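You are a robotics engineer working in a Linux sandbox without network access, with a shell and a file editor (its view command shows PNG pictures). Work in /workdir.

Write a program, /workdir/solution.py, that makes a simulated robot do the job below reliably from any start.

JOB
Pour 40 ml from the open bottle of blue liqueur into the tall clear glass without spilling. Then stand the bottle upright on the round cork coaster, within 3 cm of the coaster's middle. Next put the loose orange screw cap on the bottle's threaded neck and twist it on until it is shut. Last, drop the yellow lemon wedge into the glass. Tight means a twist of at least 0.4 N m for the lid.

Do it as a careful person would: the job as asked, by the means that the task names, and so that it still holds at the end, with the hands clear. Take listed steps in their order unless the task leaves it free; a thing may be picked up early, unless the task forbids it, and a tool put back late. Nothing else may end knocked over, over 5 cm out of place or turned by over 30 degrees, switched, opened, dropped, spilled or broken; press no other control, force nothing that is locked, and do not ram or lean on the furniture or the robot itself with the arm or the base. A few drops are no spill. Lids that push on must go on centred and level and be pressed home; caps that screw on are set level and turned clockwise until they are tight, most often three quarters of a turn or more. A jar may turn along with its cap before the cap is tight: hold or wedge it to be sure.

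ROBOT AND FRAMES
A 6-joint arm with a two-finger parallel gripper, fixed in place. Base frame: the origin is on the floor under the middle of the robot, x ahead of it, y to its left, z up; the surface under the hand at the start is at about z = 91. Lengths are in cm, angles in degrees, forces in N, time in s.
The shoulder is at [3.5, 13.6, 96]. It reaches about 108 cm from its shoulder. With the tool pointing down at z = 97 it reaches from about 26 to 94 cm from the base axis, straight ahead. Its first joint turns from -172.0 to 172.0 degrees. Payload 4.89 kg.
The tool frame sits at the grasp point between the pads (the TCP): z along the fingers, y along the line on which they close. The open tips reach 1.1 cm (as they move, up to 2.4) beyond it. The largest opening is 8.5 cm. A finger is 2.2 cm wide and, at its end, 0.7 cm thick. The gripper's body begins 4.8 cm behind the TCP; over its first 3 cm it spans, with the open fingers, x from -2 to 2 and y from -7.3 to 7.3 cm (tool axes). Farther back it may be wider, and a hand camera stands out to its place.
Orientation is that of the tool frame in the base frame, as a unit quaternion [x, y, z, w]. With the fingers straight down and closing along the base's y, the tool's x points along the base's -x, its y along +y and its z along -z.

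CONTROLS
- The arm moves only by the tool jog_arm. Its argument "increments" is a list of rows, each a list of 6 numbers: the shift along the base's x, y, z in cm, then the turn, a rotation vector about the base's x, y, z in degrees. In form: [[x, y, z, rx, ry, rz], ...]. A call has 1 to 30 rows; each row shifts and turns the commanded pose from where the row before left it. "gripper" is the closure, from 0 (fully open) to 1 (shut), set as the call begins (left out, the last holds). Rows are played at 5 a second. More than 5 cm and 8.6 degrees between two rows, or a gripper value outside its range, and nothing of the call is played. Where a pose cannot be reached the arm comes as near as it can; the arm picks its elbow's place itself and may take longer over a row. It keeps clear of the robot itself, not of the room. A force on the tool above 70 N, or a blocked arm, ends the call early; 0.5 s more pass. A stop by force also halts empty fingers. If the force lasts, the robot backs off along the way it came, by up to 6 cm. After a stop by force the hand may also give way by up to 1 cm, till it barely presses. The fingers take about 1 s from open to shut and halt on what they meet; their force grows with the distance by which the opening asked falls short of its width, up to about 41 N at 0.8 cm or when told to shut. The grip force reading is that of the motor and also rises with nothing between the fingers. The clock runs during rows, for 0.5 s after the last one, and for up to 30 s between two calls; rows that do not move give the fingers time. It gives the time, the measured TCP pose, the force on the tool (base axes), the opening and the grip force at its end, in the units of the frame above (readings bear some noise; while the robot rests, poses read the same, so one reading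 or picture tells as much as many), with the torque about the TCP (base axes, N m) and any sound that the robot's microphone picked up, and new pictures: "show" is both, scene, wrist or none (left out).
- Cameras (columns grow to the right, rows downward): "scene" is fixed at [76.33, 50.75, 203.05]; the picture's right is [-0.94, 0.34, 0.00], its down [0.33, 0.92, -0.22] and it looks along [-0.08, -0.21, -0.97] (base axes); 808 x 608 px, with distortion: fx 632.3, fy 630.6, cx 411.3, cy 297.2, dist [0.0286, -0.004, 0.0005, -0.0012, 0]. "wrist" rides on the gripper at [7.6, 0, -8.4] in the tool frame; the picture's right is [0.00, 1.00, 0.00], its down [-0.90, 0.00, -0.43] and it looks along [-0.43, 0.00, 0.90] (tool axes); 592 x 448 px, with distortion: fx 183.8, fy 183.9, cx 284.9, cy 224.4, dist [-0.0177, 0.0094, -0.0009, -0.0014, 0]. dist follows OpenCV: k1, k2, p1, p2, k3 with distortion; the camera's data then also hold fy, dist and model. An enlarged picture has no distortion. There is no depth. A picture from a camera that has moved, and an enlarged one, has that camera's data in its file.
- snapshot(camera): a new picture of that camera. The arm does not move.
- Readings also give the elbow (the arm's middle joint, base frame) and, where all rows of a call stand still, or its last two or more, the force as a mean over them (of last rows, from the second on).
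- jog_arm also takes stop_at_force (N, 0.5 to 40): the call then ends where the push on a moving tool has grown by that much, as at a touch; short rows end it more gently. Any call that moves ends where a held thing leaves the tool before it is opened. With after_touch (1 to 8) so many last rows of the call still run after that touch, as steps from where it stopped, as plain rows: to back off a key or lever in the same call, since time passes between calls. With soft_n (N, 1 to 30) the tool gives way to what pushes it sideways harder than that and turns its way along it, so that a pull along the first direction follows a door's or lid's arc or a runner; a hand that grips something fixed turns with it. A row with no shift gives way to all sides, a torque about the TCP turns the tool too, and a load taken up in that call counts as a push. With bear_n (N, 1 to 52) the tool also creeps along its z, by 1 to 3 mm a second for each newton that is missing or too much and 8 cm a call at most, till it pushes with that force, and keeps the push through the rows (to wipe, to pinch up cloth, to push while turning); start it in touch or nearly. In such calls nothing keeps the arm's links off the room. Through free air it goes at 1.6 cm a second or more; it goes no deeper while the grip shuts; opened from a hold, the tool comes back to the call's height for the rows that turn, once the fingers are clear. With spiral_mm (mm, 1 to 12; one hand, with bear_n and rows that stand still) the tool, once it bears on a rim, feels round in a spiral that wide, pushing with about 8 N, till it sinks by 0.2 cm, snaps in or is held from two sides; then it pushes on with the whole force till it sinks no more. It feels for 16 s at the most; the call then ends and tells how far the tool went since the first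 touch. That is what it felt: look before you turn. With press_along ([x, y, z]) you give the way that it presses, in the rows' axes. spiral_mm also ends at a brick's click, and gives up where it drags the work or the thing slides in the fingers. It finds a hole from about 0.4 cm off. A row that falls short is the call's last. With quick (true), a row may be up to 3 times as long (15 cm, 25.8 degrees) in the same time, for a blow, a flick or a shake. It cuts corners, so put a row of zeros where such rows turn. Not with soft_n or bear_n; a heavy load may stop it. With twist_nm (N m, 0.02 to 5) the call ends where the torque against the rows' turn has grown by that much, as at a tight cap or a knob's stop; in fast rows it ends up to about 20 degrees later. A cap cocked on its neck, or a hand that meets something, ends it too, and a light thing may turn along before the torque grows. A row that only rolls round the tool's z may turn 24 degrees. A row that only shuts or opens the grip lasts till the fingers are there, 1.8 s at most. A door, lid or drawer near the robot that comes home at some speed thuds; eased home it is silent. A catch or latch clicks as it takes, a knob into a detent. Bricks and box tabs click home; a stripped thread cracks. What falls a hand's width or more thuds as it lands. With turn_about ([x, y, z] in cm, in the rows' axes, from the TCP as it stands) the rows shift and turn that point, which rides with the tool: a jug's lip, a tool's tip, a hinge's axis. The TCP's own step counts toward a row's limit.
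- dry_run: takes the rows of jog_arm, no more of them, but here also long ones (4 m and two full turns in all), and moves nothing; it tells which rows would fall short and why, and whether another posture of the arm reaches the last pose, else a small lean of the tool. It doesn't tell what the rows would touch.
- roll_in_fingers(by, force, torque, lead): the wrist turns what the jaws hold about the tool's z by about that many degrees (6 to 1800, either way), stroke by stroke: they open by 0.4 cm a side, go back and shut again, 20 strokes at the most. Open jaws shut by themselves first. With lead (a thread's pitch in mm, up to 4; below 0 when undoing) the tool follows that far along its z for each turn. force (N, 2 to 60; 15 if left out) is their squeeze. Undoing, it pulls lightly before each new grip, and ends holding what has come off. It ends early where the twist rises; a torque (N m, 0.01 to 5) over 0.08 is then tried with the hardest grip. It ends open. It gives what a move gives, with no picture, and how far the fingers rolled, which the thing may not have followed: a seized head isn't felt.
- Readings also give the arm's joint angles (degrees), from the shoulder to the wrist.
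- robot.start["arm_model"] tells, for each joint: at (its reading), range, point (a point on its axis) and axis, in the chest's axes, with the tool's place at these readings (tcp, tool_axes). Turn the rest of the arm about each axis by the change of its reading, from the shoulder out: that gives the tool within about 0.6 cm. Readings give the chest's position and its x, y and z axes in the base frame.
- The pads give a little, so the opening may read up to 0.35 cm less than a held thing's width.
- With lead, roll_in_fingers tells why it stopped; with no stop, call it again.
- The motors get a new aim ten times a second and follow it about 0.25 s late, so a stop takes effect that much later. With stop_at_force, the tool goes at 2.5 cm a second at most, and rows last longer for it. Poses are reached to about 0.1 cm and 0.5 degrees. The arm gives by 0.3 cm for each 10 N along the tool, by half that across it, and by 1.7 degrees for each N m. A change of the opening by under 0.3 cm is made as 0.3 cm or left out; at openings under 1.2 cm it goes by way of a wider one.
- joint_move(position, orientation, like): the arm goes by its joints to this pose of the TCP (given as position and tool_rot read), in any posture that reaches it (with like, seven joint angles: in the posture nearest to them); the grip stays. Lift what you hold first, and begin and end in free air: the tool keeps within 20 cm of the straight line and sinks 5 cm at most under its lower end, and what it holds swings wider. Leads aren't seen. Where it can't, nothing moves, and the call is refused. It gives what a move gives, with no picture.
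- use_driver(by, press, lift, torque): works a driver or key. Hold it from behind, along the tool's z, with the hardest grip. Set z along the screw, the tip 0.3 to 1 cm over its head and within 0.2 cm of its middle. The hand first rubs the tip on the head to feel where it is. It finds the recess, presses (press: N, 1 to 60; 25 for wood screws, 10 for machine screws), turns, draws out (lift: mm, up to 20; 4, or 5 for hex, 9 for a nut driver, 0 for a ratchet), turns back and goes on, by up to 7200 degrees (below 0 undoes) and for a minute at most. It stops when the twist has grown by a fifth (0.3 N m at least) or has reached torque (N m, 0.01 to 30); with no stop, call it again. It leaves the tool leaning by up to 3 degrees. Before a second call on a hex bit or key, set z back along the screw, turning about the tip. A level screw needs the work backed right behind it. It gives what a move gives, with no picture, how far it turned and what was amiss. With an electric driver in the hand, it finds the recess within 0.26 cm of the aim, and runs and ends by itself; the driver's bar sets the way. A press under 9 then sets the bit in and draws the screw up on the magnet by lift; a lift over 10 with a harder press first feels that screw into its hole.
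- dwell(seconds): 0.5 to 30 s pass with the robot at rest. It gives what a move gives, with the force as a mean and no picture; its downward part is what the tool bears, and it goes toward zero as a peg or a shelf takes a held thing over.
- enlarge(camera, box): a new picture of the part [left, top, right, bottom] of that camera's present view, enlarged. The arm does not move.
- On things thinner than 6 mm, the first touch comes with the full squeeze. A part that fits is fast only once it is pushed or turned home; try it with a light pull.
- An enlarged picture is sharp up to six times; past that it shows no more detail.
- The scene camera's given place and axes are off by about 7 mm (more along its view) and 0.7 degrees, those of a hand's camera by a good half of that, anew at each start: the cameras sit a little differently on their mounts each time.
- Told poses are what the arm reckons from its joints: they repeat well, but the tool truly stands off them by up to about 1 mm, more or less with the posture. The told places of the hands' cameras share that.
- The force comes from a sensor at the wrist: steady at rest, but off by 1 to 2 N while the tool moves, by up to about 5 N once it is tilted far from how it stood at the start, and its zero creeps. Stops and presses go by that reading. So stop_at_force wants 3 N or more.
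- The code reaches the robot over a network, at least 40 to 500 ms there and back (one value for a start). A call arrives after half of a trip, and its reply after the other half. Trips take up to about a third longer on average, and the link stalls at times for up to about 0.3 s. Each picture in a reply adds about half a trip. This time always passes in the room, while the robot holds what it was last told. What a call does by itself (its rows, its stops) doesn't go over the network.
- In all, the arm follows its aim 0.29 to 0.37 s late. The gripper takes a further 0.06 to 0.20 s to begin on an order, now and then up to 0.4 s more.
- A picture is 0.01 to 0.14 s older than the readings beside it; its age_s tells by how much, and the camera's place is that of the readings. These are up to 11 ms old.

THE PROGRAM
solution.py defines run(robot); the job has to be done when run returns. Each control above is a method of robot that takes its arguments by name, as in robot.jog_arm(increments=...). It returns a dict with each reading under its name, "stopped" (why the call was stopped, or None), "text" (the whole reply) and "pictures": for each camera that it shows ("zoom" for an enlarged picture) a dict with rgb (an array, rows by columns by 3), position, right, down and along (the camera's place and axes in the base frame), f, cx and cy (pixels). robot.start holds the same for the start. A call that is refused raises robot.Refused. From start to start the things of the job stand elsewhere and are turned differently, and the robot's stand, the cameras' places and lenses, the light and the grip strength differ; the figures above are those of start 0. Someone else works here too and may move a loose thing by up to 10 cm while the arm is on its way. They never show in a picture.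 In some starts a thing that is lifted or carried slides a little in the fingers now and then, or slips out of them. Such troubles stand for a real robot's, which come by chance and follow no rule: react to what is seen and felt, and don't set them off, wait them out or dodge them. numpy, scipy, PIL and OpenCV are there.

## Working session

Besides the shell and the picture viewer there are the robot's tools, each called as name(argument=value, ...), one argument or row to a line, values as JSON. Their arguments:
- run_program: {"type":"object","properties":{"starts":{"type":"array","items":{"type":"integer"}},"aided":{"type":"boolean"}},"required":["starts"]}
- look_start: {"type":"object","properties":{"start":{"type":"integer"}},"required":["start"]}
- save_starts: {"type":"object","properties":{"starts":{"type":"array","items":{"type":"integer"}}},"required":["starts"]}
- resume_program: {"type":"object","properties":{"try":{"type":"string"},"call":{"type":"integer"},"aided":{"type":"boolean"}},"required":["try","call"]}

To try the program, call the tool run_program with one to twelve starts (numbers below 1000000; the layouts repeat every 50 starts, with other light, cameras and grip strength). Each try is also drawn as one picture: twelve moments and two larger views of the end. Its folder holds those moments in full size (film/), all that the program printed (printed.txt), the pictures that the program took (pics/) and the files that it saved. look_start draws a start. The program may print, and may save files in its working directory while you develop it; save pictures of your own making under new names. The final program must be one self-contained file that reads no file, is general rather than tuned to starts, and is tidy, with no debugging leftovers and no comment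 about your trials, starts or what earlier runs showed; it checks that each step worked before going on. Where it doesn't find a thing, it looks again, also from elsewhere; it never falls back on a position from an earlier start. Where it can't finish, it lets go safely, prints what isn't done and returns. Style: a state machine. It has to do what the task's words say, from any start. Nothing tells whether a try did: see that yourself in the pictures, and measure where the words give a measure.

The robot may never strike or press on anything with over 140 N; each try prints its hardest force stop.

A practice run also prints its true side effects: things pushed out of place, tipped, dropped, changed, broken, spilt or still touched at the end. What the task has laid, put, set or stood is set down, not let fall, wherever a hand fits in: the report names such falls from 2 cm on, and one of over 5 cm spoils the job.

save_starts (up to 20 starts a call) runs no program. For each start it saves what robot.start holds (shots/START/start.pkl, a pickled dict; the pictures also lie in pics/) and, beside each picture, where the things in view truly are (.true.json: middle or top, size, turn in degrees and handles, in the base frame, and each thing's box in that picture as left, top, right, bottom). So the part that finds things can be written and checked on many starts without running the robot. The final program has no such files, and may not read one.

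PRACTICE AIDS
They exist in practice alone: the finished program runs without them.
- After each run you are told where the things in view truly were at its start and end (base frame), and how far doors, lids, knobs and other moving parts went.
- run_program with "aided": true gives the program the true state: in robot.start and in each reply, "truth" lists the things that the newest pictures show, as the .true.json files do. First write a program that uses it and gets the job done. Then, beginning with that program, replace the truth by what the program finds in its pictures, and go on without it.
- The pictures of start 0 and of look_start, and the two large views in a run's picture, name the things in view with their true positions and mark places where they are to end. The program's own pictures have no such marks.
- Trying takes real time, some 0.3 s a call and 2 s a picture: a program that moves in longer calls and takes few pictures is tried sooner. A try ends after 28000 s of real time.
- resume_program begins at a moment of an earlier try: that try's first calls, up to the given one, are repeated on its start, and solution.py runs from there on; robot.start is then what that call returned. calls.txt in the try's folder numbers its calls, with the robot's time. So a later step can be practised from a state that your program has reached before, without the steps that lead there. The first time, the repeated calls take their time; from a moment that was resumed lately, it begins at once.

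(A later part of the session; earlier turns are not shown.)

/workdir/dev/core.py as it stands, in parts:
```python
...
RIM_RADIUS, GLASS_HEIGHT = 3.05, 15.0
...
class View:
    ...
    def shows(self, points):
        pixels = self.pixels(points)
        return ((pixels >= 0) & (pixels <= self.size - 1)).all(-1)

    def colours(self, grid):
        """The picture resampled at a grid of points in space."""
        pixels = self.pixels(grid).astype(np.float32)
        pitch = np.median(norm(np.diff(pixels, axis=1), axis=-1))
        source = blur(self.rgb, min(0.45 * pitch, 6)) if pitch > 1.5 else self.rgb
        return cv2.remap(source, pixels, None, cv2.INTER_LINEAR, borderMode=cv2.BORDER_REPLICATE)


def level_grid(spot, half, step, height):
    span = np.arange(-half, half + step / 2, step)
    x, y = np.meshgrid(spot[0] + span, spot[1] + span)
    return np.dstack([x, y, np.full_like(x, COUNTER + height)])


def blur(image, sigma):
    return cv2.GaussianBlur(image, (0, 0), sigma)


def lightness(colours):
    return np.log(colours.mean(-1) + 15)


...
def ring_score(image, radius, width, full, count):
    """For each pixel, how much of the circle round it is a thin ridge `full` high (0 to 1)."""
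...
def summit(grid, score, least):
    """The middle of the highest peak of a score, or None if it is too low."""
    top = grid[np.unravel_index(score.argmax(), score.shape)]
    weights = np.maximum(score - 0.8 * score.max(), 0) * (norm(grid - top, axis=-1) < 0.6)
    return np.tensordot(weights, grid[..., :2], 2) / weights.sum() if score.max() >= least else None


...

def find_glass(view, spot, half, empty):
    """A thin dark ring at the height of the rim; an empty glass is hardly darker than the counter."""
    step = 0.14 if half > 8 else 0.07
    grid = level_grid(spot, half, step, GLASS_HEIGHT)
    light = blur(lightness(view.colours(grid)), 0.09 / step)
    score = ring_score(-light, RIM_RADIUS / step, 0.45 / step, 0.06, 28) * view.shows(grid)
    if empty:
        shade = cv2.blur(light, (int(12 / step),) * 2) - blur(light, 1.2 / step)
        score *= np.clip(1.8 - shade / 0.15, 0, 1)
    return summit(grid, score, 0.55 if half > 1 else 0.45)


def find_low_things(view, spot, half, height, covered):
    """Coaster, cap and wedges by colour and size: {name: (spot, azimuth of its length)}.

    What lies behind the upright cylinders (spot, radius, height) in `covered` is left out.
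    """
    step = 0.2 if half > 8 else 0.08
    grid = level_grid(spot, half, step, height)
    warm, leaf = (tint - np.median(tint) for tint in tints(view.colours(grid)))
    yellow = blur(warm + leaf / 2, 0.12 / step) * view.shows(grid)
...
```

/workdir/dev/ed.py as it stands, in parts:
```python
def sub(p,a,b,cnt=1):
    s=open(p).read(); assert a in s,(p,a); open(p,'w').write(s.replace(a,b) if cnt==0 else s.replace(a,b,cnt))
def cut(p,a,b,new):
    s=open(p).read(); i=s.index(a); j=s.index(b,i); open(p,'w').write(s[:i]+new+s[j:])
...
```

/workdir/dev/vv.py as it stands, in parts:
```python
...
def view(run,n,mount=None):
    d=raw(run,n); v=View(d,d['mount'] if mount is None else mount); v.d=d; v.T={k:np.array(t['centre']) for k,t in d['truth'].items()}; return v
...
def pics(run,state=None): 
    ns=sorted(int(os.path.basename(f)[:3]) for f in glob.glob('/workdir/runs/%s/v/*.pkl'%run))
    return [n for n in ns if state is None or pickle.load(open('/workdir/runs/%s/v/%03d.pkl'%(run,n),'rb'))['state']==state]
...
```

```bash
cd /workdir; sed -n 1,330p dev/src/e_job.py
```

```text
# ---------------------------------------------------------------- the job

HEIGHTS = {"bottle": BOTTLE_HEIGHT, "glass": GLASS_HEIGHT, "coaster": 0.4, "cap": 1.2, "lemon": 0.3, "lime": 0.3}
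SQUEEZES = {"bottle": 0.0, "cap": 0.0, "lemon": 1.35}  # the opening asked
HELD_GAPS = {"bottle": (6.7, 7.8), "cap": (3.1, 3.7), "lemon": (1.5, 2.8)}
WORK_AREA = [BASE[:2] + reach * heading(azimuth)[:2] for reach in (58, 86) for azimuth in (12, -12, 36, 60)]
STEPS = {"poured": "pour the measure", "stood": "stand the bottle on the coaster", "capped": "put the cap on",
         "tight": "twist the cap tight", "garnished": "drop the lemon wedge into the glass"}
MOST_VISITS = {"line_up": 24, "dose": 16}


class Job:
    """A state machine: each state is a method that returns the name of the next one."""

    def __init__(self, robot):
        self.arm = Arm(robot)
        self.scene, self.hand = Camera(self.arm, "scene"), Camera(self.arm, "wrist")
        self.room = Room(self.scene.first.place)
        self.room.note_arm(self.arm.joints, OPEN)
        self.seen = {}  # where the fixed camera last saw each thing that stands on the counter
        self.lengthwise = 0.0  # azimuth of the lemon wedge
        self.base = 0.0  # height of the bottle's foot above the counter
        self.calibrated, self.done = False, set()
        self.holding, self.origin, self.taken = None, None, None  # the held thing, its spot and the pose it was taken in
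        self.grip, self.pour = None, None
        self.poured, self.doses, self.weight = 0.0, [], None
        self.cap, self.lean = None, 0  # the cap's foot in the tool frame, and the lean of the fingers on it
        self.edges = None  # how the hand camera saw the cap when it was taken
        self.wedge = None  # the wedge's middle and length in the tool frame

    def run(self, state):
        visits = Counter()
        while state:
            visits[state] += 1
            if visits[state] > MOST_VISITS.get(state, 6):
                state = "give_up"
            try:
                state = self.step(state)
            except (Trouble, self.arm.robot.Refused) as trouble:
                print(f"{state}: {trouble}")
                dbg("TROUBLE", trouble)
                state = None if state == "give_up" else "recover"
        undone = [words for step, words in STEPS.items() if step not in self.done]
        print("Not done: " + "; ".join(undone) if undone else f"Done, with {self.poured:.0f} ml in the glass.")

    def step(self, state):
        return getattr(self, state)()

    def next_state(self):
        if not self.calibrated:
            return "calibrate"
        if "stood" not in self.done:
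            if self.holding != "bottle":
                return "take_bottle"
            return "stand_bottle" if "poured" in self.done else "aim"
        if "capped" not in self.done:
            return "set_cap" if self.holding else "take_cap"
        if "tight" not in self.done:
            return "tighten_cap"
        if "garnished" not in self.done:
            return "drop_lemon" if self.holding else "take_lemon"
        return "finish"

    # ------------------------------------------------------------ looking

    def find(self, view, name, spot, half):
        if name == "bottle":
            return find_bottle(view, spot, half, self.base)
        if name == "glass":
            return find_glass(view, spot, half, empty=half > 15 and not self.poured)
        covered = [(self.room.spots["bottle"], BOTTLE_RADIUS + 0.3, 31)] if "bottle" in self.room.spots else []
        if self.poured:
            covered.append((self.room.spots["glass"], RIM_RADIUS, 6))
        if "stood" in self.done:
            covered.append((self.room.spots["coaster"], COASTER_RADIUS + 0.7, COASTER_HEIGHT))
        found = find_low_things(view, spot, half + POSTS[name][0][0] + 1, HEIGHTS[name], covered)
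        spot, lengthwise = found.get(name, (None, 0))
        if name == "lemon" and spot is not None:
            self.lengthwise = lengthwise
        return spot

    def top(self, name):
        return at(self.room.spots[name], HEIGHTS[name] + self.base * (name == "bottle"))

    def hides(self, point, radius):
        return self.room.hidden(self.arm.joints, self.arm.gap, self.load(), point, radius) > 1.5

    def note(self, name, spot):
        self.seen[name] = spot
        self.room.put(name, spot)

    def watch(self):
        """Look at all that stands on the counter; returns the names of the things that have been moved."""
        view, moved = self.scene.snapshot(), []
        for name, before in self.seen.items():
            if not self.hides(self.top(name), POSTS[name][-1][0]):
                spot = self.find(view, name, before, 12)
                if spot is None:
                    dbg("missed", name)
                if spot is not None and norm(spot - before) > 1.2:
                    dbg("moved", name, before, spot, TRUE.get(name, {}).get("centre"))
                    self.note(name, spot)
                    moved.append(name)
        return moved

    def search(self, name):
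        """Find a thing anew: where it was and then all over, with the fixed camera and then from the hand."""
        dbg("search", name)
        last = [self.room.spots[name]] if name in self.room.spots else []
        for camera, spot in itertools.product((self.scene, self.hand), last + WORK_AREA):
            point = at(spot, HEIGHTS[name])
            if camera is self.hand and self.holding != "bottle":
                self.travel(plan_overview(self.room, spot), OVERHAND)
            elif self.hides(point, 12):
                self.stand_aside(point, 12)
            found = self.find(camera.close_up(point, 22), name, spot, 17)
            if found is not None:
                dbg("found", name, found, TRUE.get(name, {}).get("centre"))
                return self.note(name, found)
        raise Trouble(f"the {name} is nowhere to be seen")

    def look_at_cap(self):
        foot = self.arm.place + self.arm.axes @ self.cap
        return cap_edges(self.hand.close_up(foot + UP, 3.5), foot)

    # ------------------------------------------------------------ moving

    def load(self):
        return self.grip.load() if self.holding == "bottle" else SMALL_LOAD if self.holding else ()

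    def go(self, joints):
        corners = self.room.route(self.arm.joints, joints, self.arm.gap, self.load(), self.holding == "bottle")
        self.arm.follow(corners, 3.2 if self.holding else 4.4)
        self.check_hold()

    def travel(self, pose, posture):
        joints = joints_for(*pose, posture)
        if joints is None:
            raise Trouble("a pose is out of reach")
        self.go(joints)

    def stand_aside(self, point, radius):
        self.go(self.room.aside(self.arm.joints, self.arm.gap, self.load(), point, radius))

    def holds(self, name):
        return HELD_GAPS[name][0] < self.arm.gap < HELD_GAPS[name][1]

    def check_hold(self):
        if self.holding and not self.holds(self.holding):
            raise Trouble(f"the {self.holding} is not in the fingers")

    def descend(self, look, pinch):
        self.arm.line(*look)
        self.arm.line(*pinch, speed=1.0, stop_at_force=8)
        if self.arm.stopped:
            raise Trouble("the fingers came down on something")

    def take(self, name, lift):
        """Shut the fingers on a thing and lift it."""
        self.arm.open_to(SQUEEZES[name])
        self.holding, self.origin, self.taken = name, self.room.spots.pop(name), self.arm.joints
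        self.seen.pop(name, None)
        self.check_hold()
        self.arm.line(self.arm.place + lift * UP, speed=1.2)
        self.check_hold()

    def put_back(self):
        """Set the held thing down where it was taken, and draw the hand back."""
        arm, (place, axes, _) = self.arm, skeleton(self.taken)
        self.travel((place + 4 * UP, axes), np.sign(self.taken[4]))
        arm.touch(-5 * UP, 6)
        arm.open_to(min(arm.gap + 2.5, OPEN))
        self.note(self.holding, self.origin)
        self.holding = None
        arm.line(arm.place - 7.5 * axes[:, 2], speed=1.5)

    def tilt(self):
        return np.degrees(np.arccos(np.clip((self.arm.axes @ turn(Y, self.grip.pitch))[2, 0], -1, 1)))

    def brim(self):
        """The tilt that brings the liqueur to the lip: at first a low guess from the bottle's weight."""
        return fit_brim(self.doses, 83.0 - 1.6 * (self.weight - 10.4)) + self.poured / ML_PER_DEGREE

    def tip(self, tilt, back):
        self.arm.glide(*zip(*[self.pour.pose(angle, back) for angle in np.linspace(self.tilt(), tilt, 12)]), 3.2)

    def right_bottle(self):
        """Draw the bottle back from the glass and bring it upright."""
        if norm(self.arm.place - self.pour.ready()[0]) < Pour.BACK / 2:
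            self.tip(self.pour.flowing - 22, 0)
            self.arm.line(*self.pour.ready(Pour.BACK))
        self.tip(0, Pour.BACK)
        self.pour = None

    # ------------------------------------------------------------ states

    def survey(self):
        view, middle = self.scene.first, np.mean(WORK_AREA, 0)
        for name in HEIGHTS:
            spot = self.find(view, name, middle, 58)
            if spot is not None:
                self.note(name, spot)
        self.room.edges = counter_edges(view, WORK_AREA)
        for name in HEIGHTS:
            if name not in self.seen and name != "lime":
                self.search(name)
        return "calibrate"

    def calibrate(self):
        """Correct the hand camera's mount on the coaster, and then the fixed camera's."""
        places, azimuth = plan_calibration(self.room)
        self.travel((places[0], downward(azimuth)), OVERHAND)
        spot, sightings = self.room.spots["coaster"], []
        for pair, roll in ((0, 0), (1, 0), (1, 180), (0, 180)):
            if pair and roll:
                self.arm.jog([[0, 0, 0, 0, 0, -20]] * 9)
            if sightings:
                self.arm.line(places[pair], downward(azimuth - roll))
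            view = self.hand.close_up(self.top("coaster"), COASTER_RADIUS + 3.5)
            centre = self.find(view, "coaster", spot, 5)
            if centre is not None:
                centre, points = fit_round(view, centre, COASTER_RADIUS, 0.0, COASTER_HEIGHT, (1.2, 0.8))
            if centre is None or norm(centre - spot) > 4:
                self.search("coaster")
                return "calibrate"
            sightings.append((view, points, pair))
        self.hand.mount, spot, miss = fit_hand_mount(sightings, spot)
        dbg("mount", self.hand.mount, spot, miss, TRUE.get("coaster", {}).get("centre"))
        before = self.seen["coaster"]
        self.search("coaster")
        if miss > 0.06 or norm(self.seen["coaster"] - before) > 1.2:
            return "calibrate"
        view = self.scene.first
        self.scene.mount = fit_scene_mount(view, at(self.seen["coaster"], HEIGHTS["coaster"]), spot)
        for name, seen in self.seen.items():
            point = at(seen, HEIGHTS[name])
            self.note(name, view.landing(view.rays(point), point[2], self.scene.mount))
        self.room.put("coaster", spot)
        self.calibrated = True
        return "take_bottle"

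    def take_bottle(self):
        arm, spot = self.arm, self.room.spots["bottle"]
        self.grip, azimuth = plan_bottle_grip(self.room, self.base)
        self.travel(self.grip.approach(spot, azimuth, self.base)[0], SIDEWAYS)
        if self.watch():
            return "take_bottle"
        spot = find_neck(self.hand.close_up(self.top("bottle") - 2 * UP, 5), spot, self.base)
        dbg("collar", spot, TRUE.get("bottle", {}).get("centre"))
        if spot is None:
            self.search("bottle")
            return "take_bottle"
        self.room.put("bottle", spot)
        look, short, around = self.grip.approach(spot, azimuth, self.base)
        arm.line(*short)
        if "bottle" in self.watch():
            arm.line(*look)
            return "take_bottle"
        arm.line(*around, speed=1.2)
        arm.rest(0.5)
        empty = arm.force[2]
        self.take("bottle", 4)
        arm.rest(0.5)
        dbg("weight", empty - arm.force[2])
        self.weight = self.weight or empty - arm.force[2]
        return self.next_state()

    def aim(self):
        self.pour = None
        pour = plan_pour(self.room, self.grip, self.brim() + 2)
        self.travel(pour.pose(0, Pour.BACK), SIDEWAYS)
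        if self.watch():
            return "aim"
        self.pour = pour
        self.tip(pour.flowing - 22, Pour.BACK)
        return "line_up"

    def line_up(self):
        """Bring the mouth over the glass, as the fixed camera sees the two."""
        arm, pour, grip = self.arm, self.pour, self.grip
        arm.line(*pour.ready())
        self.check_hold()
        axes = arm.axes @ turn(Y, grip.pitch)
        reach = (COLLAR_FOOT + COLLAR_TOP) / 2 - grip.height
        collar = arm.place + reach * axes[:, 0]
        view = self.scene.close_up((collar + self.top("glass")) / 2, 10)
        glass = self.find(view, "glass", pour.glass, 3)
        span = np.arange(-4, 4.05, 0.1)
        shift = find_collar(view, collar, axes, span[:, None, None] * axes[:, 0] + span[:, None] * axes[:, 2])
        dbg("line up", glass, TRUE.get("glass", {}).get("centre"), None if shift is None else shift @ axes)
        if glass is None or shift is None:
            self.right_bottle()
            self.search("glass")
            return "aim"
        along, _, beyond = shift @ axes
        grip.height -= along
        grip.pitch -= np.degrees(np.arctan2(beyond, reach))
        moved = norm(glass - pour.glass)
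        pour.glass = glass
        self.note("glass", glass)
        return "line_up" if max(moved, norm(shift)) > 1.0 else "dose"

    def dose(self):
        """Pour part of what is missing, by the clock, and then read the level."""
        arm, pour = self.arm, self.pour
        brim, portion = self.brim(), 0.5 + 0.55 * (MEASURE - self.poured)
        self.tip(brim + min((portion / (3.5 * FLOW)) ** (2 / 3), 1.4), 0)
        began, tilt = arm.time, self.tilt()
        waits = np.r_[0, np.arange(0.5, 3.1, 0.1)]
        wait = waits[abs(outflow(tilt - brim, 2.2 + waits + 0.3 * (waits > 0)) - portion).argmin()]
        if wait:
            arm.rest(float(wait))
        places, axes = map(np.array, zip(*[pour.pose(tilt - back) for back in (0, 1.5, 4, 8, 13, 17, 20, 22)]))
        arm.jog(np.hstack([np.diff(places, axis=0), turn_between(axes[:-1], axes[1:])]))
        seconds = arm.time - began - 0.2
        arm.line(*pour.ready(Pour.BACK))
        self.check_hold()
        volume = gauge(self.hand.close_up(at(pour.glass, 2.5), 4.0), pour.glass)
        dbg("DOSE %.2f %.2f %.1f past %.2f wanted %.1f predicted %.1f got %.1f" % (tilt, seconds, volume, tilt - brim, portion, outflow(tilt - brim, seconds), volume - self.poured))
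        self.doses.append((tilt, seconds, self.poured, volume))
        self.poured = volume
        if volume < MEASURE - 1.5:
            return "give_up" if len(self.doses) > 3 and volume < self.doses[-4][2] + 2 else "line_up"
        self.done.add("poured")
        self.right_bottle()
        return "stand_bottle"

    def stand_bottle(self):
        arm, spot = self.arm, plan_stand(self.room)
        azimuth = cheapest(hold_options(self.room, spot, COASTER_HEIGHT, self.grip), "the coaster is out of reach")
```

```bash
cd /workdir; sed -n '331,$p' dev/src/e_job.py
```

```text
        self.travel(self.grip.pose(spot, azimuth, 4.0), SIDEWAYS)
        view = self.scene.close_up(self.top("coaster"), 9)
        coaster = fit_round(view, self.room.spots["coaster"], COASTER_RADIUS, 0.0, COASTER_HEIGHT, (1.0, 0.7))[0]
        dbg("coaster", coaster, TRUE.get("coaster", {}).get("centre"))
        if coaster is None or norm(coaster - self.room.spots["coaster"]) > 0.8:
            before = self.seen["coaster"]
            self.search("coaster")
            if norm(self.seen["coaster"] - before) > 0.8:
                return "stand_bottle"
            self.travel(self.grip.pose(spot, azimuth, 4.0), SIDEWAYS)
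        if not arm.touch(-5.5 * UP, 6):
            raise Trouble("the bottle did not come to rest")
        arm.open_to(OPEN)
        self.holding, self.base = None, COASTER_HEIGHT
        self.note("bottle", spot)
        arm.line(arm.place - 7.5 * heading(azimuth), speed=1.5)
        arm.line(*self.grip.approach(spot, azimuth, self.base)[0])
        spot = find_neck(self.hand.close_up(self.top("bottle") - 2 * UP, 5), spot, self.base)
        dbg("collar", spot, TRUE.get("bottle", {}).get("centre"))
        if spot is None:
            raise Trouble("the bottle does not stand where it was put")
        self.note("bottle", spot)
        if norm(spot - self.room.spots["coaster"]) < 2.8:
            self.done.add("stood")
            del self.seen["coaster"]
        return self.next_state()

    def take_cap(self):
        arm = self.arm
        self.watch()
        posture, azimuth, self.lean = plan_cap_grip(self.room)
        axes = downward(azimuth, self.lean)
        arm.open_to(5.5)
        self.travel(pinch_poses(self.room.spots["cap"], axes, 5.5, 0.5)[0], posture)
        view = self.hand.close_up(self.top("cap"), 4.5)
        spot = fit_round(view, self.room.spots["cap"], CAP_RADIUS, 0, CAP_HEIGHT, (1.2, 0.6, 0.3))[0]
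        dbg("cap", spot, TRUE.get("cap", {}).get("centre"))
        if spot is None:
            self.search("cap")
            return "take_cap"
        self.room.put("cap", spot)
        look, pinch = pinch_poses(spot, axes, 5.5, 0.5)
        self.descend(look, pinch)
        self.cap = (at(spot, 0) - arm.place) @ arm.axes * (1, 0, 1)
        arm.open_to(0)
        self.edges = self.look_at_cap()
        dbg("edges", self.edges)
        if abs(self.edges).max() > 0.5:
            arm.open_to(5.5)
            arm.line(*look, speed=1.5)
            return "take_cap"
        self.take("cap", 7)
        return "set_cap"

    def set_cap(self):
        arm = self.arm
        _, azimuth, stroke = plan_screwing(self.room, self.lean)
        axes = downward(azimuth, self.lean)
        mouth = self.top("bottle")
        self.travel((mouth + 3 * UP - axes @ self.cap, axes), OVERHAND)
        edges = self.look_at_cap()
        dbg("edges", edges)
        if abs(edges - self.edges).max() > 0.2:
            self.put_back()
            return "take_cap"
        spot = find_neck(self.hand.close_up(mouth - UP, 5), mouth[:2], self.base)
        dbg("collar", spot, TRUE.get("bottle", {}).get("centre"))
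        if spot is None:
            self.search("bottle")
            return "set_cap"
        self.room.put("bottle", spot)
        arm.settle(self.top("bottle") + 0.8 * UP - axes @ self.cap, axes)
        arm.touch(-3.5 * UP, 5, 0.3)
        dbg("sunk", self.top("bottle") - arm.place - arm.axes @ self.cap, self.lean, stroke)
        rows = [STILL] * 3 + [[0, 0, 0, 0, 0, -8]] * (stroke // 8)
        while rows:
            arm.jog(rows[:30], bear_n=15, twist_nm=0.15, turn_about=(arm.axes @ self.cap).tolist(),
                    press_along=[0, 0, -1])
            rows = [] if arm.stopped else rows[30:]
        sunk = self.top("bottle") - arm.place - arm.axes @ self.cap
        dbg("sunk", sunk)
        arm.unload()
        if sunk[2] < 1.4:
            arm.line(arm.place + (3 + sunk[2]) * UP, speed=1.0)
            return "set_cap"
        arm.open_to(OPEN)
        self.holding = None
        self.done.add("capped")
        del self.seen["bottle"]
        return "tighten_cap"

    def tighten_cap(self):
        """Turn the cap with the palm, pressing so hard that the bottle holds until the cap is tight."""
        arm, spot = self.arm, self.room.spots["bottle"]
        azimuth, above = plan_palm(self.room)
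        if norm(arm.place - self.top("bottle")) < 4:
            arm.follow([arm.joints, above], 4.4)
        else:
            self.go(above)
        arm.follow([arm.joints, joints_for(*palm_pose(spot, azimuth, 0.6), OVERHAND)], 3.0)
        arm.settle(*palm_pose(spot, azimuth, 0.6))
        zero = arm.torque[2]
        arm.touch(-2.5 * UP, 6)
        arm.jog([STILL] * 4 + [[0, 0, 0, 0, 0, -8]] * 26, bear_n=25, twist_nm=0.18)
        arm.jog([STILL] * 10, bear_n=52)
        twists = []
        while arm.joints[5] < 150 and len(twists) < 6 and min(twists[-2:] + [len(twists) - 1]) < TIGHT + 0.04:
            arm.jog([[0, 0, (arm.force[2] - 62) * 0.01, 0, 0, 0]] * 4 + [[0, 0, 0, 0, 0, -2]] * 9)
            twists.append(arm.torque[2] - zero)
        proud = arm.place[2] - palm_pose(spot, 0)[0][2]
        dbg("twists", twists, "proud", proud, "rel", (TRUE["bottle"]["yaw"] - TRUE["cap"]["yaw"] + 180) % 360 - 180 if "cap" in TRUE else None)
        self.room.put("bottle", arm.place)
        arm.unload()
        arm.follow([arm.joints, np.r_[above[:5], np.clip(arm.joints[5], -150, 150)]], 3.0)
        if twists and max(twists) > TIGHT and proud < 0.35:
            self.done.add("tight")
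        return self.next_state()

    def take_lemon(self):
        arm = self.arm
        self.watch()
        before, planned = self.room.spots["lemon"], self.lengthwise
        posture, axes = plan_lemon_grip(self.room, planned)
        arm.open_to(4.5)
        self.travel(pinch_poses(before, axes, 4.5, 0.2)[0], posture)
        spot = self.find(self.hand.close_up(self.top("lemon"), 5), "lemon", before, 3)
        dbg("lemon", spot, self.lengthwise, TRUE.get("lemon", {}).get("centre"), TRUE.get("lemon", {}).get("yaw"), "lean", np.degrees(np.arccos(min(1, -axes[2, 2]))))
        if spot is None:
            self.search("lemon")
            return "take_lemon"
        self.room.put("lemon", spot)
        if norm(spot - before) > 1.5 or abs((self.lengthwise - planned + 90) % 180 - 90) > 12:
            return "take_lemon"
        self.descend(*pinch_poses(spot, axes, 4.5, 0.2))
        self.wedge = (at(spot, WEDGE_HEIGHT / 2) - arm.place) @ arm.axes * (1, 0, 1), heading(self.lengthwise) @ arm.axes
        self.take("lemon", 6)
        return "drop_lemon"

    def drop_lemon(self):
        arm, before = self.arm, self.room.spots["glass"]
        posture, place, axes = plan_drop(self.room, *self.wedge)
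        self.travel((place + 5 * UP, axes), posture)
        arm.line(place, axes, speed=1.5)
        self.hand.close_up(self.top("glass"), 6)
        glass = self.find(self.scene.close_up(self.top("glass"), 9), "glass", before, 0.7)
        dbg("glass", glass, TRUE.get("glass", {}).get("centre"))
        if glass is None:
            arm.line(place + 5 * UP, axes)
            self.search("glass")
            if norm(self.room.spots["glass"] - before) > 0.6:
                return "drop_lemon"
            self.travel((place + 5 * UP, axes), posture)
            arm.line(place, axes, speed=1.5)
        self.check_hold()
        arm.open_to(min(arm.gap + 2.5, OPEN))
        self.holding = None
        arm.line(place + 5 * UP)
        self.stand_aside(at(before, 3), 12)
        if holds_wedge(self.scene.close_up(at(before, 3), 9), before):
            self.done.add("garnished")
        else:
            self.search("lemon")
        return self.next_state()

    def finish(self):
        return None

    def recover(self):
        """Get the hand clear, find out what it still holds and where things are, and go on."""
        arm = self.arm
        arm.rest(0.5)
        arm.unload()
        lost = self.holding if self.holding and not self.holds(self.holding) else None
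        if lost:
            self.holding, self.pour = None, None
            arm.open_to(OPEN if lost == "bottle" else 5.5)
            self.room.put(lost, arm.place if arm.place[2] > COUNTER + 20 else self.origin)
        if self.pour:
            self.right_bottle()
        if not self.holding:
            arm.line(arm.place - 7 * arm.axes[:, 2], speed=1.5)
        if lost:
            self.search(lost)
        self.watch()
        return self.next_state()

    def give_up(self):
        if self.pour:
            self.right_bottle()
        if self.holding:
            self.put_back()


def run(robot):
    Job(robot).run("survey")
```

```bash
cd /workdir; cat dev/wrap.py; cat dev/s.sh dev/l.sh dev/vv.py dev/ed.py dev/build.sh; X=zzz sh dev/s.sh 041_31 | grep -E "line up|found|search" | head -20
```

```text
"""dev harness: logs every call with the truth, checkpoints the job's state"""
import sys,os,pickle,json,time,traceback,importlib.util
import numpy as np
np.set_printoptions(precision=2,suppress=True,linewidth=220)
SH={'blue curacao bottle':'bottle','tall glass':'glass','coaster':'coaster','lemon wedge':'lemon','lid':'cap','lime wedge':'lime'}
def log(*a):
    with open('log.txt','a') as f: f.write(' '.join(str(x) for x in a)+'\n')
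class Proxy:
    def __init__(s,robot,n=0):
        s._r=robot; s.start=robot.start; s.Refused=robot.Refused; s.n=n; s.T={}; s.shown={}; s.pics=0; s.see(robot.start)
    def see(s,r):
        out=''
        for t in r.get('truth') or []:
            if t['name'] not in SH: continue
            k=SH[t['name']]; s.T[k]=t; v=np.r_[t['centre'],t['yaw'],t['tilt']]; o=s.shown.get(k)
            if o is None or abs(v-o)[:3].max()>0.25 or abs(v-o)[3:].max()>2:
                s.shown[k]=v; out+=' |%s %s y%g t%g'%(k,','.join('%.1f'%x for x in v[:3]),v[3],v[4])
        return out
    def slide(s,r):
        job=s.__dict__.get('job'); T={SH[t['name']]:t for t in r.get('truth') or [] if t['name'] in SH}
        if not job: return
        last=s.__dict__.setdefault('last',{}); h=job.holding
        for k,t in T.items():
            c=np.array(t['centre'])
            if k!=h and k in last and not(k=='cap' and c[2]>110) and np.linalg.norm(c-last[k])>1.0 and k!=s.__dict__.get('was'): log('   > MOVED',k,last[k],c,'tilt',t['tilt'],'hand',r.get('position'))
            last[k]=c
            if k==s.__dict__.get('was') and k!=h: s.was=None
        if h: s.was=h
        if h in T and 'tool_rot' in r:
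            from scipy.spatial.transform import Rotation
            v=(np.array(T[h]['centre'])-r['position'])@Rotation.from_quat(r['tool_rot']).as_matrix(); o=s.__dict__.get('rel')
            if o is None or np.linalg.norm(v-o)>0.3: log('   > HELD' if o is None else '   > SLID',h,v,'tilt',T[h]['tilt'],'call',s.n); s.rel=v
        elif not h: s.rel=None
    def __getattr__(s,name):
        if name.startswith('_'): raise AttributeError(name)
        f=getattr(s._r,name)
        def call(**k):
            try: r=f(**k)
            except Exception as e: log('  REFUSED',name,str(e)[:200]); raise
            s.n+=1; o={a:(round(b,2) if isinstance(b,float) else b) for a,b in k.items() if a not in('increments','position','orientation','like','box')}
            line='  #%d %s%s%s'%(s.n,name[:5],len(k['increments']) if 'increments' in k else '',' '+str(o).replace("'",'').replace(' ','') if o else '')
            if 'position' in r and name!='snapshot': line+=(' t%.1f p%s F%s T%s g%s'%(r['time'],r['position'],r.get('mean force',r['ft_force']),r['wrist_torque'],r['finger_gap'])).replace(', ',',')
            if r.get('stopped'): line+=' STOP '+r['stopped'][:50]
            std=('time','position','tool_rot','ft_force','wrist_torque','finger_gap','grasp_force','joint angles','elbow','chest','mean force','joints allow')
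            ex=[l[:160] for l in r['text'].split('\n') if l and l!=r.get('stopped') and not l.startswith(std)] if not r.get('pictures') else []
            for c,p in (r.get('pictures') or {}).items():
                import cv2
                os.makedirs('v',exist_ok=True); d={a:b for a,b in p.items() if a!='rgb'}; d['png']=cv2.imencode('.png',p['rgb'])[1].tobytes(); d['truth']=dict(s.T,**{SH[t['name']]:t for t in r.get('truth') or [] if t['name'] in SH}); d['state']=getattr(s,'state',None)
                job=getattr(s,'job',None)
                if job: d['mount']=(job.hand if k.get('camera')=='wrist' else job.scene).mount.copy(); d['tool']=(job.arm.place,job.arm.axes); d['spots']=dict(job.room.spots)
                pickle.dump(d,open('v/%03d.pkl'%s.n,'wb'))
            log(line,*ex,s.see(r)); s.slide(r)
            return r
        return call
def run(robot,resume=None,stop=None,hook=None):
    spec=importlib.util.spec_from_file_location('core','/workdir/dev/core.py'); core=importlib.util.module_from_spec(spec); sys.modules['core']=core; spec.loader.exec_module(core)
    P=Proxy(robot); core.dbg=lambda *a: log('   >',*a); core.TRUE=P.T
    if resume:
        class U(pickle.Unpickler):
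            def persistent_load(s,i): return P
        P.n,name,job=U(open('/workdir/runs/%s/ck_%s.pkl'%resume,'rb')).load(); job.arm.robot=P
    else: job,name=core.Job(P),'survey'
    P.job=job
    if hook: hook(core,job,P)
    step=core.Job.step
    def stepped(self,name):
        class K(pickle.Pickler):
            def persistent_id(s,o): return 1 if o is P else None
        K(open('ck_%d.pkl'%P.n,'wb')).dump((P.n,name,self)); log('STATE',name,'call',P.n); P.state=name
        if name==stop or P.n>330: return None
        return step(self,name)
    core.Job.step=stepped
    try: job.run(name)
    except Exception: log(traceback.format_exc()); print('CRASH',traceback.format_exc()[-200:])
# short log: states, debug lines, stops, truth changes of interest
for d in ${@:-$(ls -d /workdir/runs/* | tail -1)}; do case $d in /*) ;; *) d=/workdir/runs/$(echo $d | sed 's/_/_start/');; esac; echo "== $d"
grep -E '^STATE|^   >|STOP|reach|REFUSED|heard|Error|line [0-9]' $d/log.txt | sed 's/jog_a/j/; s/STOP stopped in row \([0-9]*\):[^|]*/STOP\1 /; s/turn_about.*press_along[^}]*//; s/stop_at_force/saf/; s/^STATE \(.*\) call /@\1 /; s/np.float64//g; s/\([0-9]\.[0-9][0-9][0-9]\)[0-9]*/\1/g; s/^ *//' | grep -v "${X:-gauge\|line up\|STOP[0-9]\|HELD\|search coaster}" | cut -c1-${W:-170} | awk '/^@/{printf "%s%s",(p?" ":""),$0; p=1; next}{if(p)printf " "; print; p=0}END{print ""}'
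done
# compact log of a run (default: newest)
d=${1:+/workdir/runs/$(echo $1 | sed 's/_/_start/')}; d=${d:-$(ls -d /workdir/runs/* | tail -1)}
sed 's/jog_a/j/; s/STOP stopped in row \([0-9]*\):[^|]*/STOP\1 /; s/turn_about.*press_along[^}]*//; s/stop_at_force/saf/; s/ {camera:\(.\)[a-z]*}/ \1/' $d/log.txt | cut -c1-${W:-200}
import sys,pickle,glob,os; sys.path.insert(0,'/workdir/dev')
from core import *; from mont import mont
np.set_printoptions(precision=2,suppress=True,linewidth=200)
def raw(run,n):
    d=pickle.load(open('/workdir/runs/%s/v/%03d.pkl'%(run,int(n)),'rb')); d['rgb']=cv2.imdecode(np.frombuffer(d['png'],np.uint8),1); return d
def view(run,n,mount=None):
    d=raw(run,n); v=View(d,d['mount'] if mount is None else mount); v.d=d; v.T={k:np.array(t['centre']) for k,t in d['truth'].items()}; return v
def bgr(v): return np.ascontiguousarray(v.rgb[:,:,::-1].clip(0,255).astype(np.uint8))
def dots(im,v,P,col=(0,255,0),r=1):
    for u in v.pixels(np.atleast_2d(P)): cv2.circle(im,tuple(int(round(x*16)) for x in u),r*16,col,-1,cv2.LINE_AA,4)
    return im
def circle(spot,r,h,n=40): a=np.arange(n)*2*np.pi/n; return at(spot,h)+r*np.c_[np.cos(a),np.sin(a),0*a]
def pics(run,state=None): 
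    ns=sorted(int(os.path.basename(f)[:3]) for f in glob.glob('/workdir/runs/%s/v/*.pkl'%run))
    return [n for n in ns if state is None or pickle.load(open('/workdir/runs/%s/v/%03d.pkl'%(run,n),'rb'))['state']==state]
if __name__=='__main__':
    ims=[];lab=[]
    for a in sys.argv[3:]:
        run,ns=a.split(':'); run=run.replace('_','_start')
        for n in ns.split(','): ims.append(raw(run,n)['rgb'][:,:,::-1].copy()); lab.append(a.split(':')[0]+':'+n)
    mont(ims,int(sys.argv[1]),int(sys.argv[2]),labels=lab)
def sub(p,a,b,cnt=1):
    s=open(p).read(); assert a in s,(p,a); open(p,'w').write(s.replace(a,b) if cnt==0 else s.replace(a,b,cnt))
def cut(p,a,b,new):
    s=open(p).read(); i=s.index(a); j=s.index(b,i); open(p,'w').write(s[:i]+new+s[j:])
A,B,C,D,J=['/workdir/dev/src/%s.py'%n for n in ('a_head','b_room','c_vision','d_robot','e_job')]
cd /workdir/dev/src && cat [a-z]_*.py > ../core.py
> search coaster
> found coaster [46.56 24.46] [47.4, 22.7, 91.3]
@aim 23 @line_up 26 > line up None [93.3, 26.2, 98.5] [0.05 0.   0.42]
> search glass
> found glass [93.61 26.24] [93.3, 26.2, 98.5]
@aim 32 @line_up 35 > line up None [93.3, 26.2, 98.5] [0.08 0.   0.38]
> search glass
> found glass [93.62 26.25] [93.3, 26.2, 98.5]
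@aim 41 @line_up 44 > line up None [93.3, 26.2, 98.5] [0.1  0.   0.37]
> search glass
> found glass [93.62 26.25] [93.3, 26.2, 98.5]
> line up None [93.3, 26.2, 98.5] [-0.3   0.    0.19]
> search glass
> found glass [93.62 26.25] [93.3, 26.2, 98.5]
@aim 59 @line_up 62 > line up None [93.3, 26.2, 98.5] [-0.3   0.    0.18]
> search glass
> found glass [93.62 26.25] [93.3, 26.2, 98.5]
@aim 68 @line_up 71 > line up [93.58 26.27] [93.3, 26.2, 98.5] [-0.3  0.   0.2]
@line_up 78 > line up [93.63 26.26] [93.3, 26.2, 98.5] [ 0.    0.   -0.01]
@line_up 85 > line up None [93.3, 26.2, 98.5] [ 0.   -0.   -0.04]
```

```bash
cd /workdir/dev; python -c "
from vv import *
for r in ['041_start31','041_start8','041_start9','041_start18']: print(r,pics(r,'line_up'),pics(r,'drop_lemon'))
"; python vv.py 3 400 041_31:28,31,73
```

```text
041_start31 [28, 32, 37, 41, 46, 50, 55, 59, 64, 68, 73, 80, 87, 91] []
041_start8 [28, 35, 42, 49, 56, 63] [125, 126, 129, 135]
041_start9 [28, 30, 37] [96, 97, 100, 106]
041_start18 [30, 37, 44, 51, 58] [150, 151, 154, 160]Traceback (most recent call last):
  File "/workdir/dev/vv.py", line 20, in <module>
    for n in ns.split(','): ims.append(raw(run,n)['rgb'][:,:,::-1].copy()); lab.append(a.split(':')[0]+':'+n)
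                                       ~~~^^^^^^^
  File "/workdir/dev/vv.py", line 5, in raw
    d=pickle.load(open('/workdir/runs/%s/v/%03d.pkl'%(run,int(n)),'rb')); d['rgb']=cv2.imdecode(np.frombuffer(d['png'],np.uint8),1); return d
                  ~~~~^^^^^^^^^^^^^^^^^^^^^^^^^^^^^^^^^^^^^^^^^^^^^^^^^
FileNotFoundError: [Errno 2] No such file or directory: '/workdir/runs/041_start31/v/031.pkl'
```

View /workdir/dev/m.jpg

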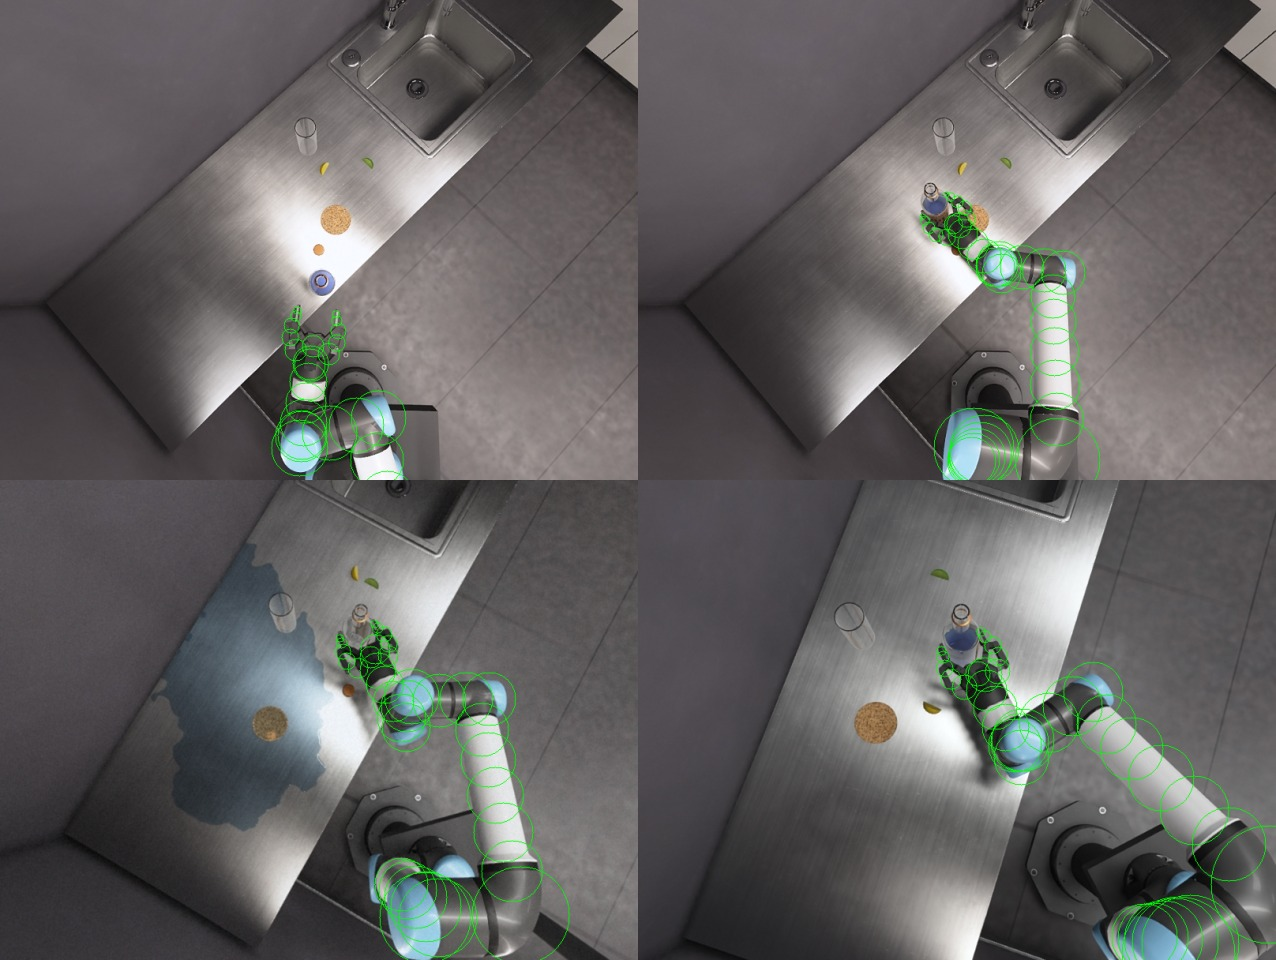

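```bash
cd /workdir/dev; python vv.py 3 330 041_31:28,73 041_8:125,126 041_9:96,97
```

```text
(no output)
```

View /workdir/dev/m.jpg

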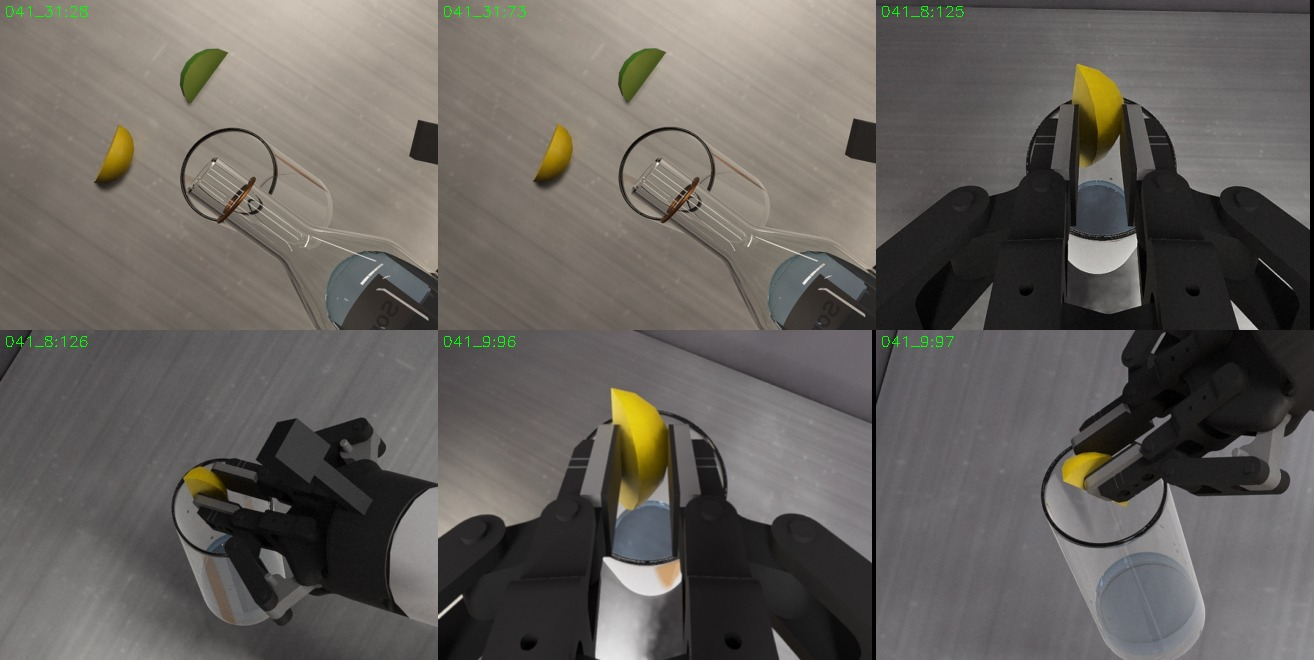

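```bash
cd /workdir/dev; python - <<'E'
from ed import *
cut(C,'def find_glass','def find_low_things','''def find_glass(view, spot, half, empty):
    """A thin dark ring at the height of the rim; an empty glass is hardly darker than the counter."""
    step = 0.14 if half > 8 else 0.07
    grid = level_grid(spot, half + RIM_RADIUS + 1, step, GLASS_HEIGHT)
    light = blur(lightness(view.colours(grid)), 0.09 / step)
    score = ring_score(-light, RIM_RADIUS / step, 0.45 / step, 0.06, 28) * view.shows(grid)
    score *= abs(grid[..., :2] - spot).max(-1) <= half
    if empty:
        shade = cv2.blur(light, (int(12 / step),) * 2) - blur(light, 1.2 / step)
        score *= np.clip(1.8 - shade / 0.15, 0, 1)
    dbg("glass score", score.max())
    return summit(grid, score, 0.55 if half > 1 else 0.4)


''')
E
sh build.sh; cat > t9.py <<'E'
from vv import *
import core
sc=[0]
core.dbg=lambda *a: sc.__setitem__(0,a[1])
for r in ['041_start31','041_start8','041_start9','041_start18']:
    for st,half in(('line_up',3),('drop_lemon',0.8)):
        for n in pics(r,st)[:3]:
            v=view(r,n); g=v.T['glass'][:2]
            s=find_glass(v,g,half,False); a=sc[0]
            bad=[]
            for d in ((3,0),(0,3),(-3,0),(0,-3),(2,2),(-6,5)):
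                find_glass(v,g+d,0.8,False); bad.append(sc[0])
            print(r,st,n,None if s is None else s-g,'%.2f'%a,np.array(bad))
E
python t9.py
```

```text
041_start31 line_up 28 [0.3  0.03] 0.87 [0.32 0.27 0.21 0.17 0.23 0.22]
041_start31 line_up 32 [0.3  0.04] 1.00 [0.19 0.18 0.14 0.18 0.19 0.11]
041_start31 line_up 37 [0.31 0.03] 0.88 [0.32 0.27 0.21 0.18 0.26 0.24]
041_start8 line_up 28 [-0.1   0.08] 1.00 [0.25 0.24 0.16 0.3  0.23 0.17]
041_start8 line_up 35 [-0.1   0.08] 1.00 [0.22 0.26 0.2  0.34 0.24 0.16]
041_start8 line_up 42 [-0.09  0.08] 1.00 [0.23 0.25 0.19 0.33 0.23 0.18]
041_start8 drop_lemon 125 None 0.31 [0.2  0.23 0.33 0.3  0.19 0.13]
041_start8 drop_lemon 126 [-0.03  0.12] 0.71 [0.26 0.26 0.26 0.36 0.19 0.17]
041_start8 drop_lemon 129 [-0.06  0.09] 0.98 [0.19 0.25 0.2  0.29 0.24 0.2 ]
041_start9 line_up 28 [-0.15 -0.27] 1.00 [0.13 0.15 0.19 0.17 0.12 0.  ]
041_start9 line_up 30 [-0.15 -0.26] 1.00 [0.12 0.15 0.19 0.16 0.13 0.  ]
041_start9 line_up 37 [-0.15 -0.27] 1.00 [0.13 0.15 0.15 0.16 0.12 0.  ]
041_start9 drop_lemon 96 [ 0.01 -0.05] 0.52 [0.28 0.18 0.33 0.31 0.21 0.06]
041_start9 drop_lemon 97 [-0.24 -0.21] 0.82 [0.19 0.2  0.22 0.36 0.15 0.1 ]
041_start9 drop_lemon 100 [-0.14 -0.26] 1.00 [0.15 0.16 0.19 0.15 0.14 0.13]
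041_start18 line_up 30 [-0.14  0.29] 1.00 [0.1  0.23 0.26 0.24 0.11 0.06]
041_start18 line_up 37 [-0.13  0.3 ] 1.00 [0.13 0.22 0.26 0.25 0.15 0.04]
041_start18 line_up 44 [-0.13  0.3 ] 1.00 [0.13 0.27 0.28 0.28 0.14 0.04]
041_start18 drop_lemon 150 None 0.39 [0.21 0.21 0.25 0.21 0.2  0.27]
041_start18 drop_lemon 151 [-0.13  0.35] 0.82 [0.28 0.38 0.28 0.36 0.36 0.03]
041_start18 drop_lemon 154 [-0.13  0.27] 1.00 [0.12 0.32 0.22 0.2  0.23 0.06]
```

```bash
cd /workdir/dev; python - <<'E'
from ed import *
sub(C,'''    dbg("glass score", score.max())
    return summit(grid, score, 0.55 if half > 1 else 0.4)''','''    return summit(grid, score, 0.52)''')
E
sh build.sh; cat t7.py; W=230 sh l.sh 041_18 | sed -n '/STATE tighten/,/STATE take_lemon/p'; W=230 sh l.sh 041_9 | sed -n '/STATE tighten/,/STATE take_lemon/p'
```

```text
import sys,time,pickle; sys.path.insert(0,'/workdir/dev')
from lib import load,truth; from core import *
np.set_printoptions(precision=1,suppress=True,linewidth=200)
t0=time.time(); L={}
for i in range(100):
    v=View(load(i)['pictures']['scene'],np.zeros(6)); T=truth(i)
    b=find_bottle(v,(62,25),60); g=find_glass(v,(62,25),60); low=find_low_things(v,(62,25),64,b)
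    e=lambda p,n: np.array([99,99]) if p is None else p-T[n]['centre'][:2]
    E=[e(b,'blue curacao bottle'),e(g,'tall glass'),e(low.get('coaster',[None])[0],'coaster'),e(low.get('lemon',[None])[0],'lemon wedge')]
    ed=counter_edges(v,[s[0] for s in low.values()])
    bad=len(low)<4 or np.abs(np.array(E)-E[2]).max()>1.5
    L[i]={k:s[0]-E[2] for k,s in low.items()}; L[i]['edge']=azimuth_of(ed[:,0])
    if bad: print(i,list(low),*E)
    if 'lemon' in low: L[i]['dy']=(low['lemon'][1]-T['lemon wedge']['yaw']+90)%180-90
print(time.time()-t0); print([round(L[i]['edge']) for i in range(100)]); print([round(L[i].get('dy',99)) for i in range(100)])
print(max(norm(L[i][k]-L[i+50][k]) for i in range(50) for k in ('cap','lime') if k in L[i] and k in L[i+50]))
pickle.dump(L,open('dev/low.pkl','wb'))
STATE tighten_cap call 126
  #127 j24 t288.7 p[25.55,36.65,123.17] F[0.3,0.4,0.3] T[-0.05,0.04,-0.01] g8.48 
  #128 j24 t294.4 p[25.66,36.65,124.42] F[0.4,-0.5,-0.4] T[0.07,0.05,-0.01] g8.48 
  #129 j6 t296.4 p[25.57,36.58,117.56] F[0.3,-0.1,0.3] T[0.01,0.05,-0.01] g8.48 
  #130 j4 t298.1 p[25.53,36.61,117.44] F[0.1,0.2,0.6] T[-0.02,0.02,0.0] g8.48 
  #131 j4 t299.7 p[25.65,36.57,117.53] F[0.0,0.1,0.3] T[-0.01,-0.01,0.0] g8.53 
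  #132 j10 {saf:6} t301.7 p[25.66,36.63,116.98] F[0.0,-0.3,1.0] T[0.06,0.0,0.0] g8.53 STOP6 
  #133 j30 {bear_n:25,twist_nm:0.18} t304.0 p[25.68,36.63,116.96] F[0.3,-0.4,3.2] T[0.09,0.04,-0.04] g8.48 STOP6 |cap 25.6,36.5,120.5 y99 t0
  #134 j10 {bear_n:52} t306.9 p[25.78,36.66,116.85] F[-0.71,-0.02,42.5] T[-0.2,0.11,0.0] g8.48 
  #135 j13 t309.0 p[25.85,36.79,116.96] F[-0.7,-1.0,3.8] T[0.05,0.0,-0.05] g8.48 STOP7 
  #136 j13 t312.5 p[25.9,36.76,116.85] F[-1.0,-0.8,58.6] T[-0.31,0.34,0.49] g8.53 stops so far: 1, the hardest at 70 N  |bottle 25.7,36.6,106.5 y-180 t0 |cap 25.7,36.6,120.5 y80 t0
  #137 j13 t315.9 p[25.9,36.79,116.84] F[-1.3,-1.2,60.7] T[-0.24,0.38,0.49] g8.53 stops so far: 1, the hardest at 70 N  |bottle 25.7,36.7,106.5 y166 t0 |coaster 25.8,36.5,91.3 y31 t0 |cap 25.7,36.7,120.5 y63 t0
   > twists [np.float64(-0.05), np.float64(0.49), np.float64(0.49)] proud -0.060000000000002274 rel 103.0
  #138 j5 t317.8 p[25.88,36.8,117.34] F[-0.1,-0.5,0.3] T[0.09,-0.01,-0.02] g8.48 stops so far: 1, the hardest at 70 N 
  #139 j6 t319.9 p[25.57,36.62,124.46] F[-0.4,0.1,0.5] T[-0.01,-0.05,-0.01] g8.53 stops so far: 1, the hardest at 70 N 
STATE take_lemon call 139
STATE tighten_cap call 71
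  #72 j21 t167.1 p[75.33,25.24,123.69] F[0.2,0.0,0.0] T[0.01,0.03,0.0] g8.51 
  #73 j21 t172.2 p[74.79,25.06,124.44] F[0.4,-0.2,-0.5] T[0.02,0.02,-0.01] g8.51 
  #74 j6 t174.4 p[74.75,25.05,117.44] F[0.1,-0.2,0.1] T[0.02,0.02,0.02] g8.51 
  #75 j4 t176.2 p[74.76,25.06,117.45] F[-0.2,0.0,0.1] T[-0.01,-0.03,0.01] g8.51 
  #76 j10 {saf:6} t178.2 p[74.75,25.06,117.02] F[0.1,0.3,0.8] T[-0.04,0.0,0.02] g8.51 STOP6 
  #77 j30 {bear_n:25,twist_nm:0.18} t183.1 p[74.71,25.08,116.93] F[0.1,0.3,2.5] T[-0.01,0.07,-0.04] g8.51 STOP20 |cap 74.7,25.0,120.5 y-21 t0
  #78 j10 {bear_n:52} t186.0 p[74.53,25.02,116.83] F[1.94,1.81,41.18] T[-0.07,0.46,-0.01] g8.51 
  #79 j13 t189.6 p[74.52,24.85,116.79] F[2.1,-2.0,67.6] T[0.15,0.56,0.31] g8.51  |bottle 74.5,24.7,106.5 y-7 t0 |cap 74.4,24.8,120.5 y-38 t0
  #80 j13 t193.1 p[74.44,24.96,116.78] F[-1.7,-2.3,62.1] T[0.21,0.34,0.47] g8.51  |bottle 74.3,24.8,106.5 y-16 t0 |coaster 75.1,25.0,91.3 y126 t0 |cap 74.3,24.8,120.5 y-55 t0
  #81 j13 t196.7 p[74.48,25.0,116.78] F[-0.9,0.0,61.4] T[0.09,0.32,0.61] g8.51  |bottle 74.4,24.9,106.5 y-32 t0 |cap 74.4,24.9,120.5 y-72 t0
   > twists [np.float64(0.3), np.float64(0.45999999999999996), np.float64(0.6)] proud -0.12000000000000455 rel 40.0
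  #82 j5 t198.7 p[74.68,25.03,116.89] F[-1.5,0.0,6.9] T[0.1,-0.06,0.01] g8.51 
  #83 j5 t200.7 p[74.69,25.04,116.91] F[-0.2,-0.3,0.8] T[0.05,-0.01,0.0] g8.51 
  #84 j6 t202.8 p[74.86,25.06,124.44] F[0.5,0.1,-0.2] T[-0.01,0.05,-0.03] g8.51 
STATE take_lemon call 84
```

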